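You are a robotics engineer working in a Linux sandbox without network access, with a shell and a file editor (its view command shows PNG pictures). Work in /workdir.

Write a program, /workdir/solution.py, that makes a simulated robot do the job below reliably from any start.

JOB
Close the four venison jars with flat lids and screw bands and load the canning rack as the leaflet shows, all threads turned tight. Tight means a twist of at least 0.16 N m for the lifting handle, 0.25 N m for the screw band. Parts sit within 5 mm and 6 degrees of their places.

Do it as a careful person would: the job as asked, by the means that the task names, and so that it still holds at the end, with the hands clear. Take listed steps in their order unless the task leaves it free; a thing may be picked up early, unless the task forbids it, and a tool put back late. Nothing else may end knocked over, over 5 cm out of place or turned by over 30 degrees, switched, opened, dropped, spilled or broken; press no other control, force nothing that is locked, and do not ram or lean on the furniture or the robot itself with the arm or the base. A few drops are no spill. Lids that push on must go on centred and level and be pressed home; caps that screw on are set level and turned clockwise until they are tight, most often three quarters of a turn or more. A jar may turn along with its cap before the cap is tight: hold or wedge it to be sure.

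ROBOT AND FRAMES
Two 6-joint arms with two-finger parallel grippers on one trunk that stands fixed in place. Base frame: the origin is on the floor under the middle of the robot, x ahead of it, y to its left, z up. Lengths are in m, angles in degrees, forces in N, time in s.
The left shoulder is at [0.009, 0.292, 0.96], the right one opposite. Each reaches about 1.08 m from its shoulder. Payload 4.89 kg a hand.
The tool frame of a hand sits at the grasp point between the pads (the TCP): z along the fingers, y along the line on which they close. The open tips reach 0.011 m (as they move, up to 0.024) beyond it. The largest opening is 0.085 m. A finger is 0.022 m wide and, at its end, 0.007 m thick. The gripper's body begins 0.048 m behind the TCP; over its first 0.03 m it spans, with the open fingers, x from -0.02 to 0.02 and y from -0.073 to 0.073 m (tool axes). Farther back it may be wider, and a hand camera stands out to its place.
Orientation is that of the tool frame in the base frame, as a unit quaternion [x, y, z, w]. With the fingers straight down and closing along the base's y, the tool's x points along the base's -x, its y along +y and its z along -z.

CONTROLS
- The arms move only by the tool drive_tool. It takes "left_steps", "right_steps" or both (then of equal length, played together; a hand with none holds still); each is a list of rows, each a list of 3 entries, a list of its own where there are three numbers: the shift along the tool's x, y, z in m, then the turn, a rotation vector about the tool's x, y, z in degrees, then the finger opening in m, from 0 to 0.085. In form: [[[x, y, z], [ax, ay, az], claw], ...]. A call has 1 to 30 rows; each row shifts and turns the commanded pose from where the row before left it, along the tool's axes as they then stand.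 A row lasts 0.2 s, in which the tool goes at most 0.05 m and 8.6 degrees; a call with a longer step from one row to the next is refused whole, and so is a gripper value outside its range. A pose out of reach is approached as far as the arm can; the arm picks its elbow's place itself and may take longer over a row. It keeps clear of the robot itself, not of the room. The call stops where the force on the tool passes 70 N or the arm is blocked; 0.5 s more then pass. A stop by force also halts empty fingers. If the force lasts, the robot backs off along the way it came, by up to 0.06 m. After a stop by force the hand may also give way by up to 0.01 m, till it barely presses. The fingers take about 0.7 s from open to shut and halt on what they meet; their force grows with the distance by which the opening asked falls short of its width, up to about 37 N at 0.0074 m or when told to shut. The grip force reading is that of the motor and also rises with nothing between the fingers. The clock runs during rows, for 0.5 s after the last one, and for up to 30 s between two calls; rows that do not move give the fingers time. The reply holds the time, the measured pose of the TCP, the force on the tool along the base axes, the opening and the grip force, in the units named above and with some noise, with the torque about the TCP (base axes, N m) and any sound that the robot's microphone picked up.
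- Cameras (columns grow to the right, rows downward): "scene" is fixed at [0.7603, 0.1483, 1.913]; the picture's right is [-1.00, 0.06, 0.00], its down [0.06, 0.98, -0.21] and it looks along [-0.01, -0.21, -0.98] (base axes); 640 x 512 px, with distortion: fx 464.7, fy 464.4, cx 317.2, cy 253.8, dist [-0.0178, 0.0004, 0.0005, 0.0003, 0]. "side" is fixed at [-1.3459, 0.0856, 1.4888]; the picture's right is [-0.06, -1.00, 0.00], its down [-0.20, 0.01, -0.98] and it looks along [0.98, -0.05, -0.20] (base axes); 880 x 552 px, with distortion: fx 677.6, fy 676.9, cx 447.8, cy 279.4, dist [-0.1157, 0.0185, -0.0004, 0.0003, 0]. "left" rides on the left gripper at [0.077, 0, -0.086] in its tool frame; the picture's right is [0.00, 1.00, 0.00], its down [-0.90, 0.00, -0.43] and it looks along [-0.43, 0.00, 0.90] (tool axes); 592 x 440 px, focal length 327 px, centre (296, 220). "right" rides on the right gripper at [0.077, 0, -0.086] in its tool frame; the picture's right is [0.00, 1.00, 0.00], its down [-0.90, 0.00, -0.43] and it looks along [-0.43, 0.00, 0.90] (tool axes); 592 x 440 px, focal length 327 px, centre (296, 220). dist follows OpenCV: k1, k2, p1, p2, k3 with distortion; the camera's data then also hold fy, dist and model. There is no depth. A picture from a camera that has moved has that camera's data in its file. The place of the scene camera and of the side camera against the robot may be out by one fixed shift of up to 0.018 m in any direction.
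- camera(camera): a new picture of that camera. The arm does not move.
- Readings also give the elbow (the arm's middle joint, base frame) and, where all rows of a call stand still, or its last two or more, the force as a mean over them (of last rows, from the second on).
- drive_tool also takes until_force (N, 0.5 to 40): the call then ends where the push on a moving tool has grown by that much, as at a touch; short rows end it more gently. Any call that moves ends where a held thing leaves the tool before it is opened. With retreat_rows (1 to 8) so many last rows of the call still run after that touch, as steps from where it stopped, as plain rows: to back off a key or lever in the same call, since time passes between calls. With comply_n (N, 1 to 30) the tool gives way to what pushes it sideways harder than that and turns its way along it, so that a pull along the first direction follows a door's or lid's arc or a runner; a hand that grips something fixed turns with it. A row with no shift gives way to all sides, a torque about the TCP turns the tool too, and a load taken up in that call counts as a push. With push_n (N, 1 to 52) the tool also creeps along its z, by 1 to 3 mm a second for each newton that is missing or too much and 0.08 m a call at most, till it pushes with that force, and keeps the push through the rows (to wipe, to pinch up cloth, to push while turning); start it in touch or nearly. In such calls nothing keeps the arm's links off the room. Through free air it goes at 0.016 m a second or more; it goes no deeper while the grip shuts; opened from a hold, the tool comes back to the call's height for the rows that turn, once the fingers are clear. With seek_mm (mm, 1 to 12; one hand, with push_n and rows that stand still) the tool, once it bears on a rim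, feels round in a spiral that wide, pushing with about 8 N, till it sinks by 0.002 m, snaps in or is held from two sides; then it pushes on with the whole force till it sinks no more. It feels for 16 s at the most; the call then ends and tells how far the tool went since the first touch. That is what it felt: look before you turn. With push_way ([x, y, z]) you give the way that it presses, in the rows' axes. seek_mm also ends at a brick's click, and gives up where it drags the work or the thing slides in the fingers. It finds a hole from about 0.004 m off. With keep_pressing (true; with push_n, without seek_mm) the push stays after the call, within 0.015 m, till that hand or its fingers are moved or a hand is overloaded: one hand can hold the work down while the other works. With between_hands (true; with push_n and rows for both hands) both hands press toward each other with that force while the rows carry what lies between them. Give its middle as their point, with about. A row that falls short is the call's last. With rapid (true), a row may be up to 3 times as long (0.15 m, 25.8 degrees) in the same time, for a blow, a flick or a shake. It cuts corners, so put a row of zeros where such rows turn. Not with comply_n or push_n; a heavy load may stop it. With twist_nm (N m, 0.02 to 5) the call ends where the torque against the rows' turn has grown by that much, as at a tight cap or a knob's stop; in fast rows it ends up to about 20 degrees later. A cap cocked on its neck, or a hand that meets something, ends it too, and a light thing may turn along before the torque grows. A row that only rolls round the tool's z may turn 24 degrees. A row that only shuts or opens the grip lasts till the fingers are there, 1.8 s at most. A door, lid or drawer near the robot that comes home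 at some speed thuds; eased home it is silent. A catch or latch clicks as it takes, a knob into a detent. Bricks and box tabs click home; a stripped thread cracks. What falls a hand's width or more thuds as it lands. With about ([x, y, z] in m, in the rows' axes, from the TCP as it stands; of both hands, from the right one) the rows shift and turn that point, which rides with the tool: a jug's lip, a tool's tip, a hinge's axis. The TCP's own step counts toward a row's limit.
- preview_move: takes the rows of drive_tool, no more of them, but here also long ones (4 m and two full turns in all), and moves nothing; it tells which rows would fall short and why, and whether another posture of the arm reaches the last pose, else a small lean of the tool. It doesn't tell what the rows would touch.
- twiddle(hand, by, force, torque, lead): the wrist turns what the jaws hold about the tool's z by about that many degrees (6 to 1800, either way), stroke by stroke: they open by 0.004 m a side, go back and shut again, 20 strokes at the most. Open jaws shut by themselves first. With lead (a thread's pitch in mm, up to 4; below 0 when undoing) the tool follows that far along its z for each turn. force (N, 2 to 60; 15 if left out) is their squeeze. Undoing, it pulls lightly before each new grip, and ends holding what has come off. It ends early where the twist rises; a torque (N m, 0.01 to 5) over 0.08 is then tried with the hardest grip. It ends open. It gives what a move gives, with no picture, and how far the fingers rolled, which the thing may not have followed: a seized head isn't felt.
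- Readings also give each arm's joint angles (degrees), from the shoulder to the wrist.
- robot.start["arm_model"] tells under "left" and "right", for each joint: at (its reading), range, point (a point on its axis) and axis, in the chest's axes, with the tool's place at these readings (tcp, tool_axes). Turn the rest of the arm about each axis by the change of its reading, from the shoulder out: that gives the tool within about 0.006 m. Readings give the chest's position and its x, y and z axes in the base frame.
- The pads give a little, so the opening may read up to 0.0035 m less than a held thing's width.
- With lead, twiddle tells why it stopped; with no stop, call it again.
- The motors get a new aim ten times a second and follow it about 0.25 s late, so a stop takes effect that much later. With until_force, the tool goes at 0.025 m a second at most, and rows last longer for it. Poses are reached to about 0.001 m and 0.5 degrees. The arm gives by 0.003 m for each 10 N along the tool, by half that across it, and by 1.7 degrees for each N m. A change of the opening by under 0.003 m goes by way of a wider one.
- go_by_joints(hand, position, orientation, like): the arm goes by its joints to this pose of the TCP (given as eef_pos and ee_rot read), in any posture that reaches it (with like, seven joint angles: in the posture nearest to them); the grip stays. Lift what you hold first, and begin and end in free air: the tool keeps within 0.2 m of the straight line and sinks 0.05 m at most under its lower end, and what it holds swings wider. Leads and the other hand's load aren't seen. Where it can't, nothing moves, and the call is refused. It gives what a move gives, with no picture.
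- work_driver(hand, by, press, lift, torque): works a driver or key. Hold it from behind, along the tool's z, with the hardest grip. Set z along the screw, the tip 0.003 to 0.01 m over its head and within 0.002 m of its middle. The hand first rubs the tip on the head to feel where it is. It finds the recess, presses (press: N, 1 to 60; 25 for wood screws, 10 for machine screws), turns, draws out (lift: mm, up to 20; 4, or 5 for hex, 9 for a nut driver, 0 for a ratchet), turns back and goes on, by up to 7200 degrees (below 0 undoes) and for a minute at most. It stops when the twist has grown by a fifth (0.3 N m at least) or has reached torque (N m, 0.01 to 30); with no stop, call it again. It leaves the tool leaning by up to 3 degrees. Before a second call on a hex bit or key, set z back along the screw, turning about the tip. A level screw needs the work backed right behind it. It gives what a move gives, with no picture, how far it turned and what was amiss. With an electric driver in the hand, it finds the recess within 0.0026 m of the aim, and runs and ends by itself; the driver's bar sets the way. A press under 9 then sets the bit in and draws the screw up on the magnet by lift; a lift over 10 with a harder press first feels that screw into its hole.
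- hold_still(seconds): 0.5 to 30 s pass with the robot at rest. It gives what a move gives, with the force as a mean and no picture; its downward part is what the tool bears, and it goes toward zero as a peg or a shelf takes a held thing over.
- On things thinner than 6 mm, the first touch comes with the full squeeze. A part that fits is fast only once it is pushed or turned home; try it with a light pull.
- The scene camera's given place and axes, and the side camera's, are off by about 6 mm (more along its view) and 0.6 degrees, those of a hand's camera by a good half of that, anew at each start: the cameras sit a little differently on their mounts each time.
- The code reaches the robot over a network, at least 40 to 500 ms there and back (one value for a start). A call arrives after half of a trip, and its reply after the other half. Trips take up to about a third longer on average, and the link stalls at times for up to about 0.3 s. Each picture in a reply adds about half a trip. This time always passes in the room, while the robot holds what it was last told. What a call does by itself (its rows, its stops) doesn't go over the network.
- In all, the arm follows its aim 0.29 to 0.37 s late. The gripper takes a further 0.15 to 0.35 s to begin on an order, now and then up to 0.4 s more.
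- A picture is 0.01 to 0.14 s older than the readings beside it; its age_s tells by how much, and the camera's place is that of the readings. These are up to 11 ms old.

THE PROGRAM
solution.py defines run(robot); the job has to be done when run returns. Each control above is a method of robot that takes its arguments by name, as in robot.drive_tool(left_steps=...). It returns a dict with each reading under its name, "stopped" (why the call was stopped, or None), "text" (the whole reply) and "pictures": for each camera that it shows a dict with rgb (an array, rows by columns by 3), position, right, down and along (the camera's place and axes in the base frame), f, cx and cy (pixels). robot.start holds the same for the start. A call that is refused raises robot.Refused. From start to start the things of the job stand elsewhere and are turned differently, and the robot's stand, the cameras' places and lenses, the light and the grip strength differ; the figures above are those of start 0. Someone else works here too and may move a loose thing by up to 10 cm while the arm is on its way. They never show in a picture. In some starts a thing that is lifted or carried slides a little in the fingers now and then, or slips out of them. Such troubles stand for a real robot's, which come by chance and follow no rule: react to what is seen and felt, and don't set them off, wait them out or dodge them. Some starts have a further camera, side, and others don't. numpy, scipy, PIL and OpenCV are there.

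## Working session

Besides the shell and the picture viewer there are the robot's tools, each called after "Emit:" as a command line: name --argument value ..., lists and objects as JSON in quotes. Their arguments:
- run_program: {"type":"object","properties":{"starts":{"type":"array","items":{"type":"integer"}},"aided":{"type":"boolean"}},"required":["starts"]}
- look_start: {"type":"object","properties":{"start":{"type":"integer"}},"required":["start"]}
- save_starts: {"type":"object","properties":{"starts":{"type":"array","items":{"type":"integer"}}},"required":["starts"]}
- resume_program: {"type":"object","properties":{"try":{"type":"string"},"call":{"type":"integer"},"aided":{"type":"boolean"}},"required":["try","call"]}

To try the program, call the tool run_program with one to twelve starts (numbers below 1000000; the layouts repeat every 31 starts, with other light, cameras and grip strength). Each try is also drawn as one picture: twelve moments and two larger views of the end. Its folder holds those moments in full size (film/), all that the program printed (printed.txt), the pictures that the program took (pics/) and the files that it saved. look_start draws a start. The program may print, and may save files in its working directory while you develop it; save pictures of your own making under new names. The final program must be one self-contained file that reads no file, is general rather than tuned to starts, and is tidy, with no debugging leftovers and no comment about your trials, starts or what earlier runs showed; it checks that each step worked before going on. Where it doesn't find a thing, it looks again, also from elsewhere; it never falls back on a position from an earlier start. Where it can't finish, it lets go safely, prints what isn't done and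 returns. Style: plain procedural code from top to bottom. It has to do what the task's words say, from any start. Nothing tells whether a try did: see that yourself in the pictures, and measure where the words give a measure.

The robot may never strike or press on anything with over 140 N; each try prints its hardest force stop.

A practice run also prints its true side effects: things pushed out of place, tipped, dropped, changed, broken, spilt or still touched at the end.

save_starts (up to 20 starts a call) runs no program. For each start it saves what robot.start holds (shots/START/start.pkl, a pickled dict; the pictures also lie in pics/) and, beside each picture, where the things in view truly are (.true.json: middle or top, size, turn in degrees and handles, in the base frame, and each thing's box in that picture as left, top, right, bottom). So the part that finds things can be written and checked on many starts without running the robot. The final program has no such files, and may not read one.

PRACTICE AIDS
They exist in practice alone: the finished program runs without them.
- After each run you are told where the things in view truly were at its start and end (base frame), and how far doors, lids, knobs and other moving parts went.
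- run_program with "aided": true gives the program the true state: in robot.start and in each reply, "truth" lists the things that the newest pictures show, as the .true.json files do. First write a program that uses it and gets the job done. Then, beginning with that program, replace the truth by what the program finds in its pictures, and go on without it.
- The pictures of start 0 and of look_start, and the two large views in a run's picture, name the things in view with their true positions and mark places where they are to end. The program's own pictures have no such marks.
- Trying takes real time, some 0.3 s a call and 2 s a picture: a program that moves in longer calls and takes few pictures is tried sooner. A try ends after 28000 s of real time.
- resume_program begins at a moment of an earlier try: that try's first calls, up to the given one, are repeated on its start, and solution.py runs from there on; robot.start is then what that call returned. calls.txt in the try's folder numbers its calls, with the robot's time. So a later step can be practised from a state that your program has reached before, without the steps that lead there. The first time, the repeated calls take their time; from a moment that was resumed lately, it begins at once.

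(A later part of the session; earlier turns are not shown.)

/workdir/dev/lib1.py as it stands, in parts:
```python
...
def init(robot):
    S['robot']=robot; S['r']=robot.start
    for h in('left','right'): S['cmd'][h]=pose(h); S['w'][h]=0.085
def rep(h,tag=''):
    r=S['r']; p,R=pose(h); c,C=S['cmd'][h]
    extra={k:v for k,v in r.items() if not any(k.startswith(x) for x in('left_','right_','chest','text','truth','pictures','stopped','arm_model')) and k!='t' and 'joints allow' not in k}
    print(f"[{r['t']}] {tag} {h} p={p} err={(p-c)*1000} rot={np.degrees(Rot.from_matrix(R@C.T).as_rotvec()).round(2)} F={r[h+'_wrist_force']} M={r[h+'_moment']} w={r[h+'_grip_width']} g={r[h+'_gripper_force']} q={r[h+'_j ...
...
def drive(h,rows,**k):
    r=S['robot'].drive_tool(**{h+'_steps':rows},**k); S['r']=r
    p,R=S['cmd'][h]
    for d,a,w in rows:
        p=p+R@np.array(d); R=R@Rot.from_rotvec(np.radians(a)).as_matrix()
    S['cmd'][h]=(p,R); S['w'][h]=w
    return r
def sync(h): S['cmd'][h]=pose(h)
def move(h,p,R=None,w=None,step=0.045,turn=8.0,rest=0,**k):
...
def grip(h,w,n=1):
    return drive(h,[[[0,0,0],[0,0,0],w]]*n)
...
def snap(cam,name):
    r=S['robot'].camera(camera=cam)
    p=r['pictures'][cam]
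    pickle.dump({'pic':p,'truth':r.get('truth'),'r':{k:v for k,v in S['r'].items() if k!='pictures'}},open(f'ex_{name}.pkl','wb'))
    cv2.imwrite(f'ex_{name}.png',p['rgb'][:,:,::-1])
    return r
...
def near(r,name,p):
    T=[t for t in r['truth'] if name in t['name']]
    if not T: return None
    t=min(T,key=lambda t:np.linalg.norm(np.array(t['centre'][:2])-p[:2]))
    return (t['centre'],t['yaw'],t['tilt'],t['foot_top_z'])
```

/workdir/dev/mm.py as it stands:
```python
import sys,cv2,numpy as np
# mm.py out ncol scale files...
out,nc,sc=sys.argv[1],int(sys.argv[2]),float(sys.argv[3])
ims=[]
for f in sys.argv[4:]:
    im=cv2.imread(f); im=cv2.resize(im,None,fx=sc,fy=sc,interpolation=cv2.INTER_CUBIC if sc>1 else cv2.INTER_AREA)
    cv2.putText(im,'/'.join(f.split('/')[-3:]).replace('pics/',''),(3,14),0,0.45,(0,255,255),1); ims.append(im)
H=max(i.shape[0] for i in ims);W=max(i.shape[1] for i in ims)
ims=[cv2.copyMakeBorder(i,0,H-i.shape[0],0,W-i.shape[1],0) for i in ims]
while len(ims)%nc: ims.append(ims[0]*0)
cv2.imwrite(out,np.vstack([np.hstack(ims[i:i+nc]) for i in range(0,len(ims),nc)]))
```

Emit:
resume_program --try "runs/007_start0" --call 90 --aided true

```text
start 0: the program ran to its end; ended at 179 s after 33 calls; force stops 0; side effects: jar band is still touched; picture: runs/008_start0/film.png
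truly, at the start (base frame, m): canning rack middle [0.657, -0.008, 0.938], turned -45.0 degrees; venison jar middle [0.461, 0.066, 0.96], turned -23.0 degrees; flat lid middle [0.928, -0.121, 0.932], turned -46.0 degrees; venison jar middle [0.559, 0.138, 0.96], turned 38.0 degrees; flat lid middle [0.987, -0.184, 0.932], turned -46.0 degrees; venison jar middle [0.477, 0.196, 0.96], turned 92.0 degrees; flat lid middle [0.864, -0.182, 0.932], turned -46.0 degrees; venison jar middle [0.647, 0.333, 0.96], turned 147.0 degrees; flat lid middle [0.924, -0.244, 0.932], turned -46.0 degrees; lifting handle middle [0.716, 0.136, 0.923], turned 43.0 degrees; screw band middle [0.728, -0.192, 0.922], turned -57.0 degrees; screw band middle [0.797, -0.249, 0.922], turned 132.0 degrees; screw band middle [0.847, -0.35, 0.922], turned -29.0 degrees; screw band middle [0.793, -0.108, 0.922], turned -28.0 degrees
truly, at the end (base frame, m): canning rack middle [0.657, -0.008, 0.938], turned -45.0 degrees; venison jar middle [0.657, -0.073, 0.966], turned -28.0 degrees; flat lid middle [0.928, -0.121, 0.932], turned -46.0 degrees; venison jar middle [0.721, -0.009, 0.966], turned 36.0 degrees; flat lid middle [0.987, -0.184, 0.932], turned -46.0 degrees; venison jar middle [0.592, -0.009, 0.966], turned 92.0 degrees; flat lid middle [0.657, -0.073, 1.011], turned 36.0 degrees; venison jar middle [0.658, 0.056, 0.966], turned 147.0 degrees; flat lid middle [0.924, -0.244, 0.932], turned -46.0 degrees; lifting handle middle [0.716, 0.136, 0.923], turned 43.0 degrees; screw band middle [0.657, -0.072, 1.01], turned -167.0 degrees; screw band middle [0.797, -0.249, 0.922], turned 132.0 degrees; screw band middle [0.847, -0.35, 0.922], turned -29.0 degrees; screw band middle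 [0.793, -0.108, 0.922], turned -28.0 degrees; ribbed draining board middle [0.926, -0.183, 0.922], turned -46.0 degrees; steel mixing bowl middle [0.863, 0.226, 0.976], turned -45.0 degrees
 ([0.657, -0.008, 0.938], -45.0, 0, [0.914, 0.963])
[166.9] turn right p=[ 0.6569 -0.0729  1.0253] err=[ 1.1 -1.  -1. ] rot=[-0.16  0.    0.  ] F=[-0.4, -0.1, 8.7] M=[-0.03, 0.13, 0.04] w=0.0606 g=36.3 q=[19.1, 26.9, 0.0, 73.6, 100.4, 90.2, -71.0] stop=None {}
([0.657, -0.073, 1.013], 33.0, 0, [1.005, 1.02]) ([0.657, -0.073, 0.966], -26.0, 0, [0.92, 1.012]) ([0.657, -0.074, 1.011], 39.0, 0, [1.009, 1.014]) ([0.657, -0.008, 0.938], -45.0, 0, [0.914, 0.963])
[169.2] turn right p=[ 0.6567 -0.0731  1.0248] err=[ 0.9 -1.2 -1.5] rot=[-0.2   0.16  0.05] F=[-0.5, -0.8, 8.3] M=[-0.02, 0.12, 0.05] w=0.0606 g=36.7 q=[19.0, 27.0, 0.0, 73.6, 100.4, 90.1, -31.0] stop=None {}
([0.657, -0.073, 1.012], -7.0, 0, [1.004, 1.02]) ([0.657, -0.073, 0.966], -27.0, 0, [0.92, 1.012]) ([0.656, -0.074, 1.011], 38.0, 0, [1.009, 1.014]) ([0.657, -0.008, 0.938], -45.0, 0, [0.914, 0.963])
[171.6] turn right p=[ 0.6568 -0.0732  1.0244] err=[ 1.  -1.3 -1.9] rot=[-0.02  0.23 -0.02] F=[-0.8, 0.1, 8.5] M=[0.0, 0.11, 0.03] w=0.0606 g=37.0 q=[18.9, 27.0, 0.0, 73.7, 100.5, 89.9, 9.0] stop=None {}
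([0.657, -0.073, 1.012], -47.0, 0, [1.004, 1.019]) ([0.657, -0.073, 0.966], -27.0, 0, [0.92, 1.012]) ([0.656, -0.074, 1.011], 38.0, 0, [1.009, 1.014]) ([0.657, -0.008, 0.938], -45.0, 0, [0.914, 0.963])
[173.9] turn right p=[ 0.6569 -0.0731  1.0238] err=[ 1.1 -1.2 -2.5] rot=[0.17 0.19 0.2 ] F=[-1.1, -0.6, 8.0] M=[-0.02, 0.08, 0.06] w=0.0606 g=36.4 q=[18.9, 27.0, 0.0, 73.8, 100.6, 89.9, 48.7] stop=None {}
([0.657, -0.073, 1.011], -87.0, 0, [1.003, 1.019]) ([0.657, -0.073, 0.966], -27.0, 0, [0.92, 1.012]) ([0.656, -0.073, 1.011], 37.0, 0, [1.009, 1.014]) ([0.657, -0.008, 0.938], -45.0, 0, [0.914, 0.963])
[176.2] turn right p=[ 0.6568 -0.0729  1.0233] err=[ 1. -1. -3.] rot=[ 0.07  0.09 -0.05] F=[-1.0, -0.9, 5.9] M=[0.05, 0.03, 0.04] w=0.0606 g=36.7 q=[18.9, 26.9, 0.0, 74.0, 100.9, 89.9, 89.0] stop=None {}
([0.657, -0.073, 1.011], -127.0, 0, [1.003, 1.018]) ([0.657, -0.073, 0.966], -28.0, 0, [0.92, 1.012]) ([0.657, -0.073, 1.011], 36.0, 0, [1.009, 1.014]) ([0.657, -0.008, 0.938], -45.0, 0, [0.914, 0.963])
[178.6] turn right p=[ 0.657  -0.0729  1.0228] err=[ 1.2 -1.  -3.5] rot=[ 0.07 -0.09  0.05] F=[-1.2, -0.8, 8.5] M=[0.02, 0.07, 0.05] w=0.0606 g=36.8 q=[19.0, 26.9, 0.0, 74.1, 101.1, 89.9, 129.0] stop=None {}
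([0.657, -0.072, 1.01], -167.0, 0, [1.002, 1.018]) ([0.657, -0.073, 0.966], -28.0, 0, [0.92, 1.012]) ([0.657, -0.073, 1.011], 36.0, 0, [1.009, 1.014]) ([0.657, -0.008, 0.938], -45.0, 0, [0.914, 0.963])
```

```bash
cd /workdir; D=runs/008_start0; grep -v "name" $D/printed.txt | cut -c1-250 | head -45; tail -3 $D/calls.txt; python3 dev/mm.py dev/a.png 3 1.05 $D/ex_bandin.png $D/ex_bandheld.png $D/ex_bandover.png $D/ex_banddown.png $D/ex_turn2.png $D/ex_turn6.png
cat dev/lib1.py > solution.py; cat >> solution.py <<'E'
def run(robot):
    init(robot)
    h='right'
    t=np.array([0.657,-0.074,1.012]); w=0.045
    for k in range(2):
        grip(h,0.072); sync(h); rep(h,'open')
        drive(h,[[[0,0,0],[0,0,-20],0.072]]*14); rep(h,'back')
        grip(h,w); rep(h,'shut')
        for i in range(7):
            r=drive(h,[[[0,0,0],[0,0,4],w]]*10+[[[0,0,0],[0,0,0],w]]*2,push_n=8,twist_nm=0.4); rep(h,'turn'); 
            r2=snap(h,'turn%d'%i); print(near(r2,'band',t),near(r2,'jar',t),near(r2,'lid',t),near(r2,'rack',t))
            if r['stopped']: return
E
```

```text
settled 2 [-0.4  0.1  0.5]
[146.1] grip right p=[ 0.7279 -0.1916  0.9346] err=[ 0.5 -2.1  0.2] rot=[ 0.    0.23 -0.34] F=[-0.6, -0.9, 0.6] M=[0.01, -0.01, 0.03] w=0.0606 g=37.1 q=[7.9, 32.5, 0.0, 78.7, 111.0, 90.0, 8.2] stop=None {}
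([0.727, -0.194, 1.063], -57.0, 0, [1.055, 1.071])
[148.1] held right p=[ 0.727  -0.1944  1.076 ] err=[-1.  -2.4  2. ] rot=[ 0.    0.23 -0.34] F=[0.0, -0.8, 0.6] M=[0.03, -0.01, -0.03] w=0.0606 g=36.5 q=[7.7, 28.1, 0.0, 64.3, 92.2, 90.0, 8.0] stop=None {}
settled 2 [-0.7  0.9 -0.7]
[158.1]  right p=[ 0.6563 -0.0731  1.0393] err=[ 0.5 -1.2 -0.4] rot=[-0.23  0.02 -0.1 ] F=[-0.3, 0.1, 0.1] M=[0.02, -0.01, 0.0] w=0.0606 g=36.8 q=[19.0, 26.5, 0.0, 72.2, 98.6, 90.1, -150.8] stop=None {}
[162.3] down right p=[ 0.6562 -0.0733  1.0263] err=[ 0.4 -1.4  0. ] rot=[-0.12 -0.1  -0.1 ] F=[-0.7, 0.5, 0.6] M=[0.01, -0.08, 0.01] w=0.0606 g=37.4 q=[19.0, 26.7, 0.0, 73.7, 100.5, 90.1, -150.8] stop=stopped in row 17 (right hand): the force on the 
([0.657, -0.073, 1.014], 113.0, 0, [1.006, 1.022]) ([0.657, -0.073, 0.966], -23.0, 0, [0.92, 1.012]) ([0.656, -0.074, 1.011], 41.0, 0, [1.009, 1.014])
[164.6] turn right p=[ 0.6564 -0.073   1.0258] err=[ 0.6 -1.1 -0.5] rot=[-0.2  -0.16 -0.05] F=[-0.1, -0.1, 7.8] M=[0.01, 0.07, 0.04] w=0.0606 g=36.6 q=[19.0, 26.8, 0.0, 73.7, 100.6, 90.2, -111.0] stop=None {}
t: 164.6
left_eef_pos: [0.4501, 0.2992, 1.1989]
left_ee_rot: [-0.002, 1.0, -0.001, 0.0]
left_wrist_force: [-0.1, -0.3, 0.7]
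left_mean force: [0.18, 0.3, 0.29]
left_moment: [0.0, -0.02, 0.0]
left_grip_width: 0.0852
left_gripper_force: 0.0
left_joint angles: [-2.0, -13.6, 0.0, 93.7, 80.0, 89.9, -1.8]
left_elbow: [-0.0401, 0.4097, 1.3744]
right_eef_pos: [0.6564, -0.073, 1.0258]
right_ee_rot: [0.906, -0.423, 0.002, 0.001]
right_wrist_force: [-0.1, -0.1, 7.8]
right_mean force: [-0.77, -0.12, 8.09]
right_moment: [0.01, 0.07, 0.04]
right_grip_width: 0.0606
right_gripper_force: 36.6
right_joint angles: [19.0, 26.8, 0.0, 73.7, 100.6, 90.2, -111.0]
right_elbow: [0.2393, -0.3502, 1.3388]
right joints allow a turn about the tool's z of: [280.0, -60.0]
chest position: [-0.0001, 0.0001, 0.9601]
chest axes: [[1.0, 0.0, 0.0002], [0.0, 1.0, 0.0], [-0.0002, 0.0, 1.0]]
([0.657, -0.073, 1.013], 73.0, 0, [1.005, 1.021]) ([0.657, -0.073, 0.966], -25.0, 0, [0.92, 1.012]) ([0.657, -0.074, 1.011], 39.0, 0, [1.009, 1.014]) ([0.657, -0.008, 0.938], -45.0, 0, [0.914, 0.963])
[166.9] turn right p=[ 0.6569 -0.0729  1.0253] err=[ 1.1 -1.  -1. ] rot=[-0.16  0.    0.  ] F=[-0.4, -0.1, 8.7] M=[-0.03, 0.13, 0.04] w=0.0606 g=36.3 q=[19.1, 26.9, 0.0, 73.6, 100.4, 90.2, -71.0] stop=None {}
([0.657, -0.073, 1.013], 33.0, 0, [1.005, 1.02]) ([0.657, -0.073, 0.966], -26.0, 0, [0.92, 1.012]) ([0.657, -0.074, 1.011], 39.0, 0, [1.009, 1.014]) ([0.657, -0.008, 0.938], -45.0, 0, [0.914, 0.963])
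[169.2] turn right p=[ 0.6567 -0.0731  1.0248] err=[ 0.9 -1.2 -1.5] rot=[-0.2   0.16  0.05] F=[-0.5, -0.8, 8.3] M=[-0.02, 0.12, 0.05] w=0.0606 g=36.7 q=[19.0, 27.0, 0.0, 73.6, 100.4, 90.1, -31.0] stop=None {}
([0.657, -0.073, 1.012], -7.0, 0, [1.004, 1.02]) ([0.657, -0.073, 0.966], -27.0, 0, [0.92, 1.012]) ([0.656, -0.074, 1.011], 38.0, 0, [1.009, 1.014]) ([0.657, -0.008, 0.938], -45.0, 0, [0.914, 0.963])
[171.6] turn right p=[ 0.6568 -0.0732  1.0244] err=[ 1.  -1.3 -1.9] rot=[-0.02  0.23 -0.02] F=[-0.8, 0.1, 8.5] M=[0.0, 0.11, 0.03] w=0.0606 g=37.0 q=[18.9, 27.0, 0.0, 73.7, 100.5, 89.9, 9.0] stop=None {}
([0.657, -0.073, 1.012], -47.0, 0, [1.004, 1.019]) ([0.657, -0.073, 0.966], -27.0, 0, [0.92, 1.012]) ([0.656, -0.074, 1.011], 38.0, 0, [1.009, 1.014]) ([0.657, -0.008, 0.938], -45.0, 0, [0.914, 0.963])
[173.9] turn right p=[ 0.6569 -0.0731  1.0238] err=[ 1.1 -1.2 -2.5] rot=[0.17 0.19 0.2 ] F=[-1.1, -0.6, 8.0] M=[-0.02, 0.08, 0.06] w=0.0606 g=36.4 q=[18.9, 27.0, 0.0, 73.8, 100.6, 89.9, 48.7] stop=None {}
([0.657, -0.073, 1.011], -87.0, 0, [1.003, 1.019]) ([0.657, -0.073, 0.966], -27.0, 0, [0.92, 1.012]) ([0.656, -0.073, 1.011], 37.0, 0, [1.009, 1.014]) ([0.657, -0.008, 0.938], -45.0, 0, [0.914, 0.963])
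[176.2] turn right p=[ 0.6568 -0.0729  1.0233] err=[ 1. -1. -3.] rot=[ 0.07  0.09 -0.05] F=[-1.0, -0.9, 5.9] M=[0.05, 0.03, 0.04] w=0.0606 g=36.7 q=[18.9, 26.9, 0.0, 74.0, 100.9, 89.9, 89.0] stop=None {}
([0.657, -0.073, 1.011], -127.0, 0, [1.003, 1.018]) ([0.657, -0.073, 0.966], -28.0, 0, [0.92, 1.012]) ([0.657, -0.073, 1.011], 36.0, 0, [1.009, 1.014]) ([0.657, -0.008, 0.938], -45.0, 0, [0.914, 0.963])
[178.6] turn right p=[ 0.657  -0.0729  1.0228] err=[ 1.2 -1.  -3.5] rot=[ 0.07 -0.09  0.05] F=[-1.2, -0.8, 8.5] M=[0.02, 0.07, 0.05] w=0.0606 g=36.8 q=[19.0, 26.9, 0.0, 74.1, 101.1, 89.9, 129.0] stop=None {}
([0.657, -0.072, 1.01], -167.0, 0, [1.002, 1.018]) ([0.657, -0.073, 0.966], -28.0, 0, [0.92, 1.012]) ([0.657, -0.073, 1.011], 36.0, 0, [1.009, 1.014]) ([0.657, -0.008, 0.938], -45.0, 0, [0.914, 0.963])
121 176.3 s camera
122 178.6 s drive_tool
123 178.7 s camera
```

View /workdir/dev/a.png

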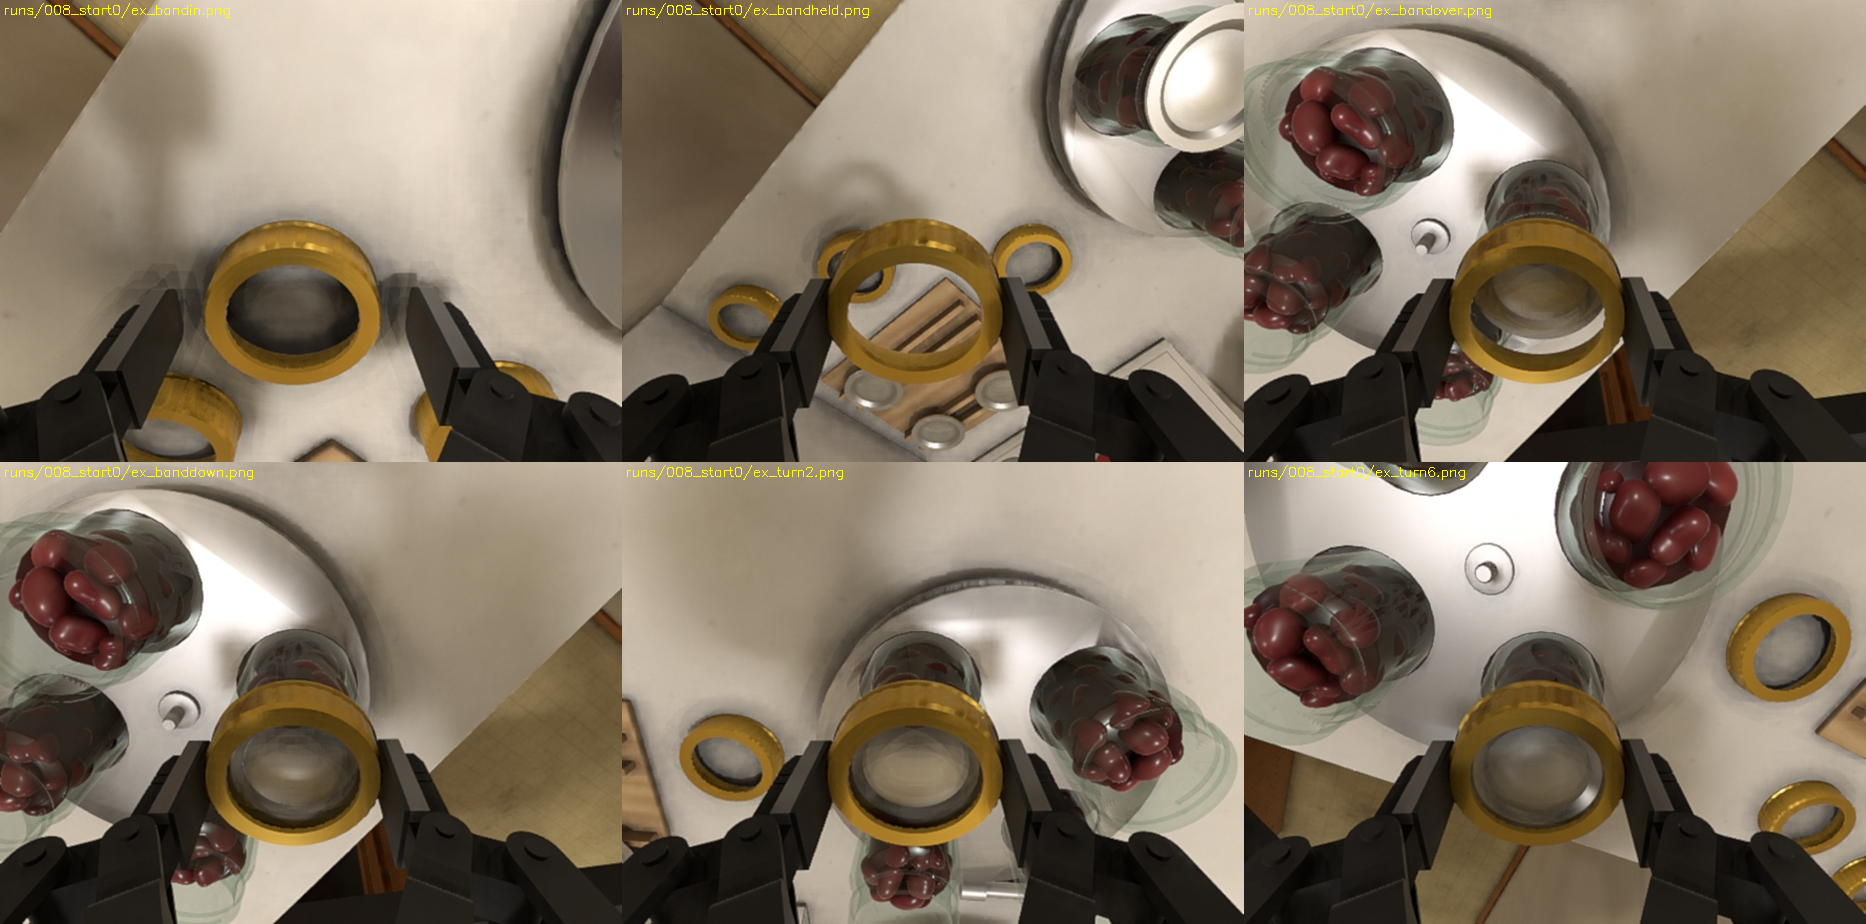

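Emit:
resume_program --try "runs/008_start0" --call 123 --aided true

```text
start 0: the program ran to its end; ended at 239 s after 34 calls; force stops 0; side effects: jar band is still touched; picture: runs/009_start0/film.png
truly, at the start (base frame, m): canning rack middle [0.657, -0.008, 0.938], turned -45.0 degrees; venison jar middle [0.461, 0.066, 0.96], turned -23.0 degrees; flat lid middle [0.928, -0.121, 0.932], turned -46.0 degrees; venison jar middle [0.559, 0.138, 0.96], turned 38.0 degrees; flat lid middle [0.987, -0.184, 0.932], turned -46.0 degrees; venison jar middle [0.477, 0.196, 0.96], turned 92.0 degrees; flat lid middle [0.864, -0.182, 0.932], turned -46.0 degrees; venison jar middle [0.647, 0.333, 0.96], turned 147.0 degrees; flat lid middle [0.924, -0.244, 0.932], turned -46.0 degrees; lifting handle middle [0.716, 0.136, 0.923], turned 43.0 degrees; screw band middle [0.728, -0.192, 0.922], turned -57.0 degrees; screw band middle [0.797, -0.249, 0.922], turned 132.0 degrees; screw band middle [0.847, -0.35, 0.922], turned -29.0 degrees; screw band middle [0.793, -0.108, 0.922], turned -28.0 degrees
truly, at the end (base frame, m): canning rack middle [0.657, -0.008, 0.938], turned -45.0 degrees; venison jar middle [0.657, -0.073, 0.966], turned -49.0 degrees; flat lid middle [0.928, -0.121, 0.932], turned -46.0 degrees; venison jar middle [0.721, -0.009, 0.966], turned 36.0 degrees; flat lid middle [0.987, -0.184, 0.932], turned -46.0 degrees; venison jar middle [0.592, -0.009, 0.966], turned 92.0 degrees; flat lid middle [0.657, -0.073, 1.011], turned 15.0 degrees; venison jar middle [0.658, 0.056, 0.966], turned 147.0 degrees; flat lid middle [0.924, -0.244, 0.932], turned -46.0 degrees; lifting handle middle [0.716, 0.136, 0.923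], turned 43.0 degrees; screw band middle [0.657, -0.073, 1.008], turned -7.0 degrees; screw band middle [0.797, -0.249, 0.922], turned 132.0 degrees; screw band middle [0.847, -0.35, 0.922], turned -29.0 degrees; screw band middle [0.793, -0.108, 0.922], turned -28.0 degrees; ribbed draining board middle [0.926, -0.183, 0.922], turned -46.0 degrees; steel mixing bowl middle [0.863, 0.226, 0.976], turned -45.0 degrees
.014]) ([0.657, -0.008, 0.938], -45.0, 0, [0.914, 0.963])
[222.5] turn right p=[ 0.657  -0.073   1.0138] err=[ 0.3  0.2 -3.4] rot=[ 0.11  0.08 -0.21] F=[-0.1, -1.1, 8.7] M=[-0.01, 0.04, 0.06] w=0.0613 g=36.8 q=[19.0, 27.2, 0.0, 75.0, 102.3, 90.0, -71.1] stop=None {}
([0.657, -0.073, 1.008], -167.0, 0, [1.0, 1.016]) ([0.657, -0.073, 0.966], 151.0, 0, [0.92, 1.012]) ([0.657, -0.073, 1.011], -145.0, 0, [1.009, 1.014]) ([0.657, -0.008, 0.938], -45.0, 0, [0.914, 0.963])
[225.8] turn right p=[ 0.6568 -0.0732  1.0135] err=[ 0.1  0.  -3.7] rot=[ 0.13 -0.05 -0.15] F=[0.2, -0.2, 7.1] M=[-0.02, 0.0, 0.08] w=0.0613 g=36.5 q=[19.0, 27.0, 0.0, 75.2, 102.5, 90.0, -31.0] stop=None {}
([0.657, -0.073, 1.008], 153.0, 0, [1.0, 1.016]) ([0.657, -0.073, 0.966], 111.0, 0, [0.92, 1.012]) ([0.657, -0.073, 1.011], 175.0, 0, [1.009, 1.014]) ([0.657, -0.008, 0.938], -45.0, 0, [0.914, 0.963])
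[229.1] turn right p=[ 0.6567 -0.0731  1.0135] err=[ 0.   0.1 -3.7] rot=[-0.07 -0.08 -0.23] F=[-0.1, 0.1, 6.8] M=[-0.01, 0.04, 0.06] w=0.0613 g=36.7 q=[19.0, 27.1, 0.0, 75.1, 102.4, 90.1, 9.0] stop=None {}
([0.657, -0.073, 1.008], 113.0, 0, [1.0, 1.016]) ([0.657, -0.073, 0.966], 71.0, 0, [0.92, 1.012]) ([0.657, -0.073, 1.011], 135.0, 0, [1.009, 1.014]) ([0.657, -0.008, 0.938], -45.0, 0, [0.914, 0.963])
[232.4] turn right p=[ 0.6571 -0.073   1.0135] err=[ 0.4  0.2 -3.7] rot=[-0.17 -0.14 -0.01] F=[0.0, -0.9, 9.1] M=[0.0, 0.07, 0.06] w=0.0613 g=37.3 q=[19.1, 27.2, 0.0, 75.0, 102.3, 90.3, 48.9] stop=None {}
([0.657, -0.073, 1.008], 73.0, 0, [1.0, 1.016]) ([0.657, -0.073, 0.966], 31.0, 0, [0.92, 1.012]) ([0.657, -0.073, 1.011], 95.0, 0, [1.009, 1.014]) ([0.657, -0.008, 0.938], -45.0, 0, [0.914, 0.963])
[235.8] turn right p=[ 0.6571 -0.0729  1.0135] err=[ 0.4  0.3 -3.7] rot=[-0.2   0.04 -0.26] F=[2.2, -0.3, 10.1] M=[-0.03, 0.06, 0.08] w=0.0613 g=36.7 q=[19.1, 27.3, 0.0, 74.8, 102.1, 90.3, 89.0] stop=None {}
([0.657, -0.073, 1.008], 33.0, 0, [1.0, 1.016]) ([0.657, -0.073, 0.966], -9.0, 0, [0.92, 1.012]) ([0.657, -0.073, 1.011], 55.0, 0, [1.009, 1.014]) ([0.657, -0.008, 0.938], -45.0, 0, [0.914, 0.963])
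[239.1] turn right p=[ 0.6573 -0.0731  1.0135] err=[ 0.6  0.1 -3.7] rot=[-0.26  0.37 -0.16] F=[0.0, -0.3, 8.3] M=[-0.02, 0.07, 0.05] w=0.0613 g=36.9 q=[19.0, 27.4, 0.0, 74.6, 101.8, 90.2, 129.0] stop=None {}
([0.657, -0.073, 1.008], -7.0, 0, [1.0, 1.016]) ([0.657, -0.073, 0.966], -49.0, 0, [0.92, 1.012]) ([0.657, -0.073, 1.011], 15.0, 0, [1.009, 1.014]) ([0.657, -0.008, 0.938], -45.0, 0, [0.914, 0.963])
```

```bash
cd /workdir; D=runs/009_start0; cut -c1-220 $D/printed.txt | head -28; tail -1 $D/calls.txt
cat dev/lib1.py > solution.py; cat >> solution.py <<'E'
def run(robot):
    init(robot)
    h='right'
    t=np.array([0.657,-0.074,1.012]); w=0.045
    grip(h,0.072); sync(h); rep(h,'open')
    move(h,[0.657,-0.073,1.0195]); 
    drive(h,[[[0,0,0],[0,0,-20],0.072]]*14); rep(h,'back')
    grip(h,w); rep(h,'shut')
    for f in (15,25,35,45,52):
        drive(h,[[[0,0,0],[0,0,0],w]]*10,push_n=f,keep_pressing=True); rep(h,'press')
        for i in range(3):
            r=drive(h,[[[0,0,0],[0,0,3],w]]*5+[[[0,0,0],[0,0,0],w]]*2,push_n=f,keep_pressing=True,twist_nm=0.4); rep(h,'turn'); 
            r2=snap(h,'turn%d'%i); print(near(r2,'band',t),near(r2,'jar',t),near(r2,'rack',t))
            if r['stopped']: return
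E
```

```text
[180.5] open right p=[ 0.6569 -0.0727  1.0229] err=[0. 0. 0.] rot=[0. 0. 0.] F=[-1.0, 0.4, -0.2] M=[0.03, 0.0, 0.03] w=0.0723 g=0.1 q=[19.0, 26.9, 0.0, 74.1, 101.0, 89.9, 129.1] stop=None {}
[184.2] back right p=[ 0.6564 -0.0733  1.0192] err=[-0.5 -0.6 -3.7] rot=[-0.38  0.16  0.35] F=[-0.1, -0.1, 0.0] M=[0.01, 0.02, -0.01] w=0.0723 g=0.0 q=[19.0, 27.1, 0.0, 74.3, 101.2, 90.1, -151.2] stop=None {}
[185.6] shut right p=[ 0.6565 -0.0733  1.0195] err=[-0.4 -0.6 -3.4] rot=[-0.26  0.15 -0.1 ] F=[-0.2, 0.1, 0.6] M=[0.06, 0.02, -0.09] w=0.0619 g=36.7 q=[19.0, 27.0, 0.0, 74.3, 101.2, 90.0, -150.8] stop=None {}
[188.8] turn right p=[ 0.6565 -0.0732  1.019 ] err=[-0.4 -0.5 -3.9] rot=[-0.26  0.08  0.06] F=[-0.7, -0.3, 6.0] M=[-0.02, 0.11, 0.04] w=0.0619 g=36.6 q=[19.0, 27.0, 0.0, 74.4, 101.3, 90.0, -111.0] stop=None {}
([0.657, -0.073, 1.01], 153.0, 0, [1.002, 1.017]) ([0.657, -0.073, 0.966], -29.0, 0, [0.92, 1.012]) ([0.657, -0.074, 1.011], 35.0, 0, [1.009, 1.014]) ([0.657, -0.008, 0.938], -45.0, 0, [0.914, 0.963])
[192.1] turn right p=[ 0.6569 -0.0731  1.0185] err=[ 0.  -0.4 -4.4] rot=[-0.16  0.19  0.43] F=[-0.1, -0.6, 7.3] M=[-0.03, 0.12, 0.03] w=0.0619 g=37.3 q=[18.9, 27.1, 0.0, 74.4, 101.4, 90.0, -71.3] stop=None {}
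([0.657, -0.073, 1.009], 113.0, 0, [1.001, 1.017]) ([0.657, -0.073, 0.966], -29.0, 0, [0.92, 1.012]) ([0.657, -0.073, 1.011], 35.0, 0, [1.009, 1.014]) ([0.657, -0.008, 0.938], -45.0, 0, [0.914, 0.963])
[195.4] turn right p=[ 0.657  -0.0731  1.018 ] err=[ 0.1 -0.4 -4.9] rot=[-0.06  0.08  0.16] F=[-0.2, -0.8, 8.7] M=[-0.02, 0.05, 0.03] w=0.0619 g=36.6 q=[18.9, 27.0, 0.0, 74.6, 101.6, 89.9, -31.1] stop=None {}
([0.657, -0.073, 1.009], 73.0, 0, [1.001, 1.016]) ([0.657, -0.073, 0.966], -29.0, 0, [0.92, 1.012]) ([0.657, -0.073, 1.011], 35.0, 0, [1.009, 1.014]) ([0.657, -0.008, 0.938], -45.0, 0, [0.914, 0.963])
[198.8] turn right p=[ 0.6569 -0.0732  1.0175] err=[ 0.  -0.5 -5.4] rot=[-0.04 -0.08  0.32] F=[-1.2, -1.0, 7.8] M=[-0.04, 0.09, 0.03] w=0.0619 g=37.1 q=[18.9, 27.0, 0.0, 74.7, 101.9, 90.0, 8.7] stop=None {}
([0.657, -0.073, 1.008], 33.0, 0, [1.0, 1.016]) ([0.657, -0.073, 0.966], -29.0, 0, [0.92, 1.012]) ([0.657, -0.073, 1.011], 35.0, 0, [1.009, 1.014]) ([0.657, -0.008, 0.938], -45.0, 0, [0.914, 0.963])
[202.1] turn right p=[ 0.6571 -0.073   1.0172] err=[ 0.2 -0.3 -5.7] rot=[-0.19 -0.08  0.2 ] F=[-0.7, 0.0, 8.0] M=[-0.01, -0.08, 0.03] w=0.0619 g=37.0 q=[19.0, 27.1, 0.0, 74.6, 101.8, 90.0, 48.9] stop=None {}
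([0.657, -0.073, 1.008], -7.0, 0, [1.0, 1.016]) ([0.657, -0.073, 0.966], -50.0, 0, [0.92, 1.012]) ([0.657, -0.073, 1.011], 14.0, 0, [1.009, 1.014]) ([0.657, -0.008, 0.938], -45.0, 0, [0.914, 0.963])
[205.6] turn right p=[ 0.6568 -0.0732  1.0172] err=[-0.1 -0.5 -5.7] rot=[-0.23 -0.07  0.31] F=[-0.5, -1.2, 7.5] M=[-0.07, 0.07, 0.06] w=0.0619 g=36.8 q=[19.0, 27.0, 0.0, 74.7, 101.8, 90.1, 88.8] stop=None {}
([0.657, -0.073, 1.008], -47.0, 0, [1.0, 1.016]) ([0.657, -0.073, 0.966], -89.0, 0, [0.92, 1.012]) ([0.656, -0.073, 1.011], -25.0, 0, [1.009, 1.014]) ([0.657, -0.008, 0.938], -45.0, 0, [0.914, 0.963])
[208.9] turn right p=[ 0.6567 -0.0732  1.0172] err=[-0.2 -0.5 -5.7] rot=[-0.09 -0.07  0.41] F=[0.6, -0.3, 6.8] M=[-0.04, 0.07, 0.05] w=0.0619 g=36.9 q=[19.0, 27.0, 0.0, 74.7, 101.9, 90.0, 128.7] stop=None {}
([0.657, -0.073, 1.008], -87.0, 0, [1.0, 1.016]) ([0.657, -0.073, 0.966], -129.0, 0, [0.92, 1.012]) ([0.657, -0.073, 1.011], -65.0, 0, [1.009, 1.014]) ([0.657, -0.008, 0.938], -45.0, 0, [0.914, 0.963])
[210.9] open right p=[ 0.6567 -0.0732  1.0172] err=[0. 0. 0.] rot=[0. 0. 0.] F=[0.3, 0.4, -0.4] M=[0.02, -0.01, 0.0] w=0.0716 g=0.2 q=[19.0, 27.0, 0.0, 74.8, 101.8, 90.0, 128.8] stop=None {}
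[214.4] back right p=[ 0.6567 -0.0726  1.0137] err=[ 0.   0.6 -3.5] rot=[ 0.04  0.27 -0.31] F=[0.4, -0.5, -0.9] M=[0.01, -0.03, -0.02] w=0.0722 g=0.0 q=[19.0, 27.2, 0.0, 74.9, 102.0, 90.0, -150.9] stop=None {}
[216.0] shut right p=[ 0.6567 -0.0726  1.0139] err=[ 0.   0.6 -3.3] rot=[ 0.15  0.26 -0.19] F=[0.0, -0.2, 1.5] M=[0.04, -0.03, 0.0] w=0.0613 g=37.0 q=[19.0, 27.2, 0.0, 74.9, 102.0, 89.9, -151.0] stop=None {}
[219.2] turn right p=[ 0.6566 -0.0728  1.0138] err=[-0.1  0.4 -3.4] rot=[ 0.13  0.11 -0.26] F=[-0.3, -0.3, 5.5] M=[0.02, 0.03, 0.06] w=0.0613 g=36.5 q=[19.0, 27.1, 0.0, 75.0, 102.2, 89.9, -110.9] stop=None {}
([0.657, -0.073, 1.008], -127.0, 0, [1.0, 1.016]) ([0.657, -0.073, 0.966], -169.0, 0, [0.92, 1.012]) ([0.657, -0.073, 1.011], -105.0, 0, [1.009, 1.014]) ([0.657, -0.008, 0.938], -45.0, 0, [0.914, 0.963])
[222.5] turn right p=[ 0.657  -0.073   1.0138] err=[ 0.3  0.2 -3.4] rot=[ 0.11  0.08 -0.21] F=[-0.1, -1.1, 8.7] M=[-0.01, 0.04, 0.06] w=0.0613 g=36.8 q=[19.0, 27.2, 0.0, 75.0, 102.3, 90.0, -71.1] stop=None {}
([0.657, -0.073, 1.008], -167.0, 0, [1.0, 1.016]) ([0.657, -0.073, 0.966], 151.0, 0, [0.92, 1.012]) ([0.657, -0.073, 1.011], -145.0, 0, [1.009, 1.014]) ([0.657, -0.008, 0.938], -45.0, 0, [0.914, 0.963])
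[225.8] turn right p=[ 0.6568 -0.0732  1.0135] err=[ 0.1  0.  -3.7] rot=[ 0.13 -0.05 -0.15] F=[0.2, -0.2, 7.1] M=[-0.02, 0.0, 0.08] w=0.0613 g=36.5 q=[19.0, 27.0, 0.0, 75.2, 102.5, 90.0, -31.0] stop=None {}
([0.657, -0.073, 1.008], 153.0, 0, [1.0, 1.016]) ([0.657, -0.073, 0.966], 111.0, 0, [0.92, 1.012]) ([0.657, -0.073, 1.011], 175.0, 0, [1.009, 1.014]) ([0.657, -0.008, 0.938], -45.0, 0, [0.914, 0.963])
[229.1] turn right p=[ 0.6567 -0.0731  1.0135] err=[ 0.   0.1 -3.7] rot=[-0.07 -0.08 -0.23] F=[-0.1, 0.1, 6.8] M=[-0.01, 0.04, 0.06] w=0.0613 g=36.7 q=[19.0, 27.1, 0.0, 75.1, 102.4, 90.1, 9.0] stop=None {}
([0.657, -0.073, 1.008], 113.0, 0, [1.0, 1.016]) ([0.657, -0.073, 0.966], 71.0, 0, [0.92, 1.012]) ([0.657, -0.073, 1.011], 135.0, 0, [1.009, 1.014]) ([0.657, -0.008, 0.938], -45.0, 0, [0.914, 0.963])
157 239.2 s camera
```

Emit:
resume_program --try "runs/009_start0" --call 157 --aided true

```text
start 0: the program ran to its end; ended at 298 s after 39 calls; force stops 0; side effects: jar is still touched; jar band is still touched; picture: runs/010_start0/film.png
truly, at the start (base frame, m): canning rack middle [0.657, -0.008, 0.938], turned -45.0 degrees; venison jar middle [0.461, 0.066, 0.96], turned -23.0 degrees; flat lid middle [0.928, -0.121, 0.932], turned -46.0 degrees; venison jar middle [0.559, 0.138, 0.96], turned 38.0 degrees; flat lid middle [0.987, -0.184, 0.932], turned -46.0 degrees; venison jar middle [0.477, 0.196, 0.96], turned 92.0 degrees; flat lid middle [0.864, -0.182, 0.932], turned -46.0 degrees; venison jar middle [0.647, 0.333, 0.96], turned 147.0 degrees; flat lid middle [0.924, -0.244, 0.932], turned -46.0 degrees; lifting handle middle [0.716, 0.136, 0.923], turned 43.0 degrees; screw band middle [0.728, -0.192, 0.922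], turned -57.0 degrees; screw band middle [0.797, -0.249, 0.922], turned 132.0 degrees; screw band middle [0.847, -0.35, 0.922], turned -29.0 degrees; screw band middle [0.793, -0.108, 0.922], turned -28.0 degrees
truly, at the end (base frame, m): canning rack middle [0.657, -0.008, 0.938], turned -45.0 degrees; venison jar middle [0.658, -0.072, 0.966], turned 97.0 degrees; flat lid middle [0.928, -0.121, 0.932], turned -46.0 degrees; venison jar middle [0.721, -0.009, 0.966], turned 36.0 degrees; flat lid middle [0.987, -0.184, 0.932], turned -46.0 degrees; venison jar middle [0.592, -0.009, 0.966], turned 92.0 degrees; flat lid middle [0.658, -0.072, 1.011], turned 160.0 degrees; venison jar middle [0.658, 0.056, 0.966], turned 147.0 degrees; flat lid middle [0.924, -0.244, 0.932], turned -46.0 degrees; lifting handle middle [0.716, 0.136, 0.923], turned 43.0 degrees; screw band middle [0.658, -0.072, 1.008], turned 137.0 degrees; screw band middle [0.797, -0.249, 0.922], turned 132.0 degrees; screw band middle [0.847, -0.35, 0.922], turned -29.0 degrees; screw band middle [0.793, -0.108, 0.922], turned -28.0 degrees; ribbed draining board middle [0.926, -0.183, 0.922], turned -46.0 degrees; steel mixing bowl middle [0.863, 0.226, 0.976], turned -45.0 degrees
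F=[-0.3, -0.2, 44.2] M=[-0.14, 0.26, 0.07] w=0.0603 g=36.9 q=[19.0, 28.1, 0.0, 78.2, 106.9, 90.0, -16.2] stop=None {}
[282.8] turn right p=[ 0.6579 -0.072   0.9849] err=[  0.9   1.  -34.6] rot=[ 0.41 -0.89  0.73] F=[-1.1, -0.1, 46.4] M=[-0.21, 0.12, 0.23] w=0.0603 g=36.8 q=[19.0, 28.1, 0.0, 78.1, 106.9, 90.1, -1.6] stop=None {}
([0.657, -0.073, 1.008], -148.0, 0, [1.0, 1.016]) ([0.657, -0.072, 0.966], 171.0, 0, [0.92, 1.012]) ([0.657, -0.008, 0.938], -45.0, 0, [0.914, 0.963])
[285.1] turn right p=[ 0.6584 -0.0719  0.9849] err=[  1.4   1.1 -34.6] rot=[ 0.33 -1.02  0.61] F=[1.5, -0.1, 46.9] M=[-0.24, 0.14, 0.19] w=0.0603 g=37.3 q=[19.0, 28.2, 0.0, 78.1, 106.9, 90.1, 13.5] stop=None {}
([0.657, -0.072, 1.008], -163.0, 0, [1.0, 1.016]) ([0.657, -0.072, 0.966], 156.0, 0, [0.92, 1.012]) ([0.657, -0.008, 0.938], -45.0, 0, [0.914, 0.963])
[287.4] turn right p=[ 0.6584 -0.072   0.9848] err=[  1.4   1.  -34.7] rot=[ 0.23 -0.9   0.59] F=[-1.7, -0.7, 44.3] M=[-0.25, 0.15, 0.27] w=0.0603 g=36.5 q=[19.1, 28.2, 0.0, 77.9, 106.8, 90.3, 28.6] stop=None {}
([0.657, -0.072, 1.008], -178.0, 0, [1.0, 1.016]) ([0.657, -0.072, 0.966], 141.0, 0, [0.92, 1.012]) ([0.657, -0.008, 0.938], -45.0, 0, [0.914, 0.963])
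[290.4] press right p=[ 0.6584 -0.0719  0.9847] err=[  1.4   1.1 -34.8] rot=[ 0.23 -0.9   0.24] F=[-1.5, -0.9, 52.2] M=[-0.24, 0.22, 0.07] w=0.0603 g=36.8 q=[19.0, 28.2, 0.0, 78.0, 106.8, 90.2, 28.9] stop=None {}
[293.3] turn right p=[ 0.6584 -0.0717  0.9847] err=[  1.4   1.3 -34.8] rot=[ 0.14 -0.88  0.87] F=[0.7, -3.1, 52.4] M=[-0.23, 0.24, 0.3] w=0.0603 g=36.0 q=[19.1, 28.3, 0.0, 77.9, 106.7, 90.4, 43.3] stop=None {}
([0.657, -0.072, 1.008], 167.0, 0, [1.0, 1.016]) ([0.657, -0.072, 0.966], 127.0, 0, [0.92, 1.012]) ([0.657, -0.008, 0.938], -45.0, 0, [0.914, 0.963])
[295.7] turn right p=[ 0.6584 -0.0721  0.9846] err=[  1.4   0.9 -34.9] rot=[ 0.06 -0.86  0.85] F=[3.0, -2.2, 52.8] M=[-0.24, 0.46, 0.22] w=0.0603 g=36.4 q=[19.1, 28.3, 0.0, 77.9, 106.7, 90.5, 58.5] stop=None {}
([0.658, -0.072, 1.008], 152.0, 0, [1.0, 1.016]) ([0.658, -0.072, 0.966], 112.0, 0, [0.92, 1.012]) ([0.657, -0.008, 0.938], -45.0, 0, [0.914, 0.963])
[298.0] turn right p=[ 0.6583 -0.0721  0.9846] err=[  1.3   0.9 -34.9] rot=[ 0.03 -0.72  0.7 ] F=[-1.2, -2.7, 52.2] M=[-0.2, 0.49, 0.29] w=0.0609 g=36.9 q=[19.1, 28.4, 0.0, 77.7, 106.4, 90.4, 73.5] stop=None {}
([0.658, -0.072, 1.008], 137.0, 0, [1.0, 1.016]) ([0.658, -0.072, 0.966], 97.0, 0, [0.92, 1.012]) ([0.657, -0.008, 0.938], -45.0, 0, [0.914, 0.963])
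```

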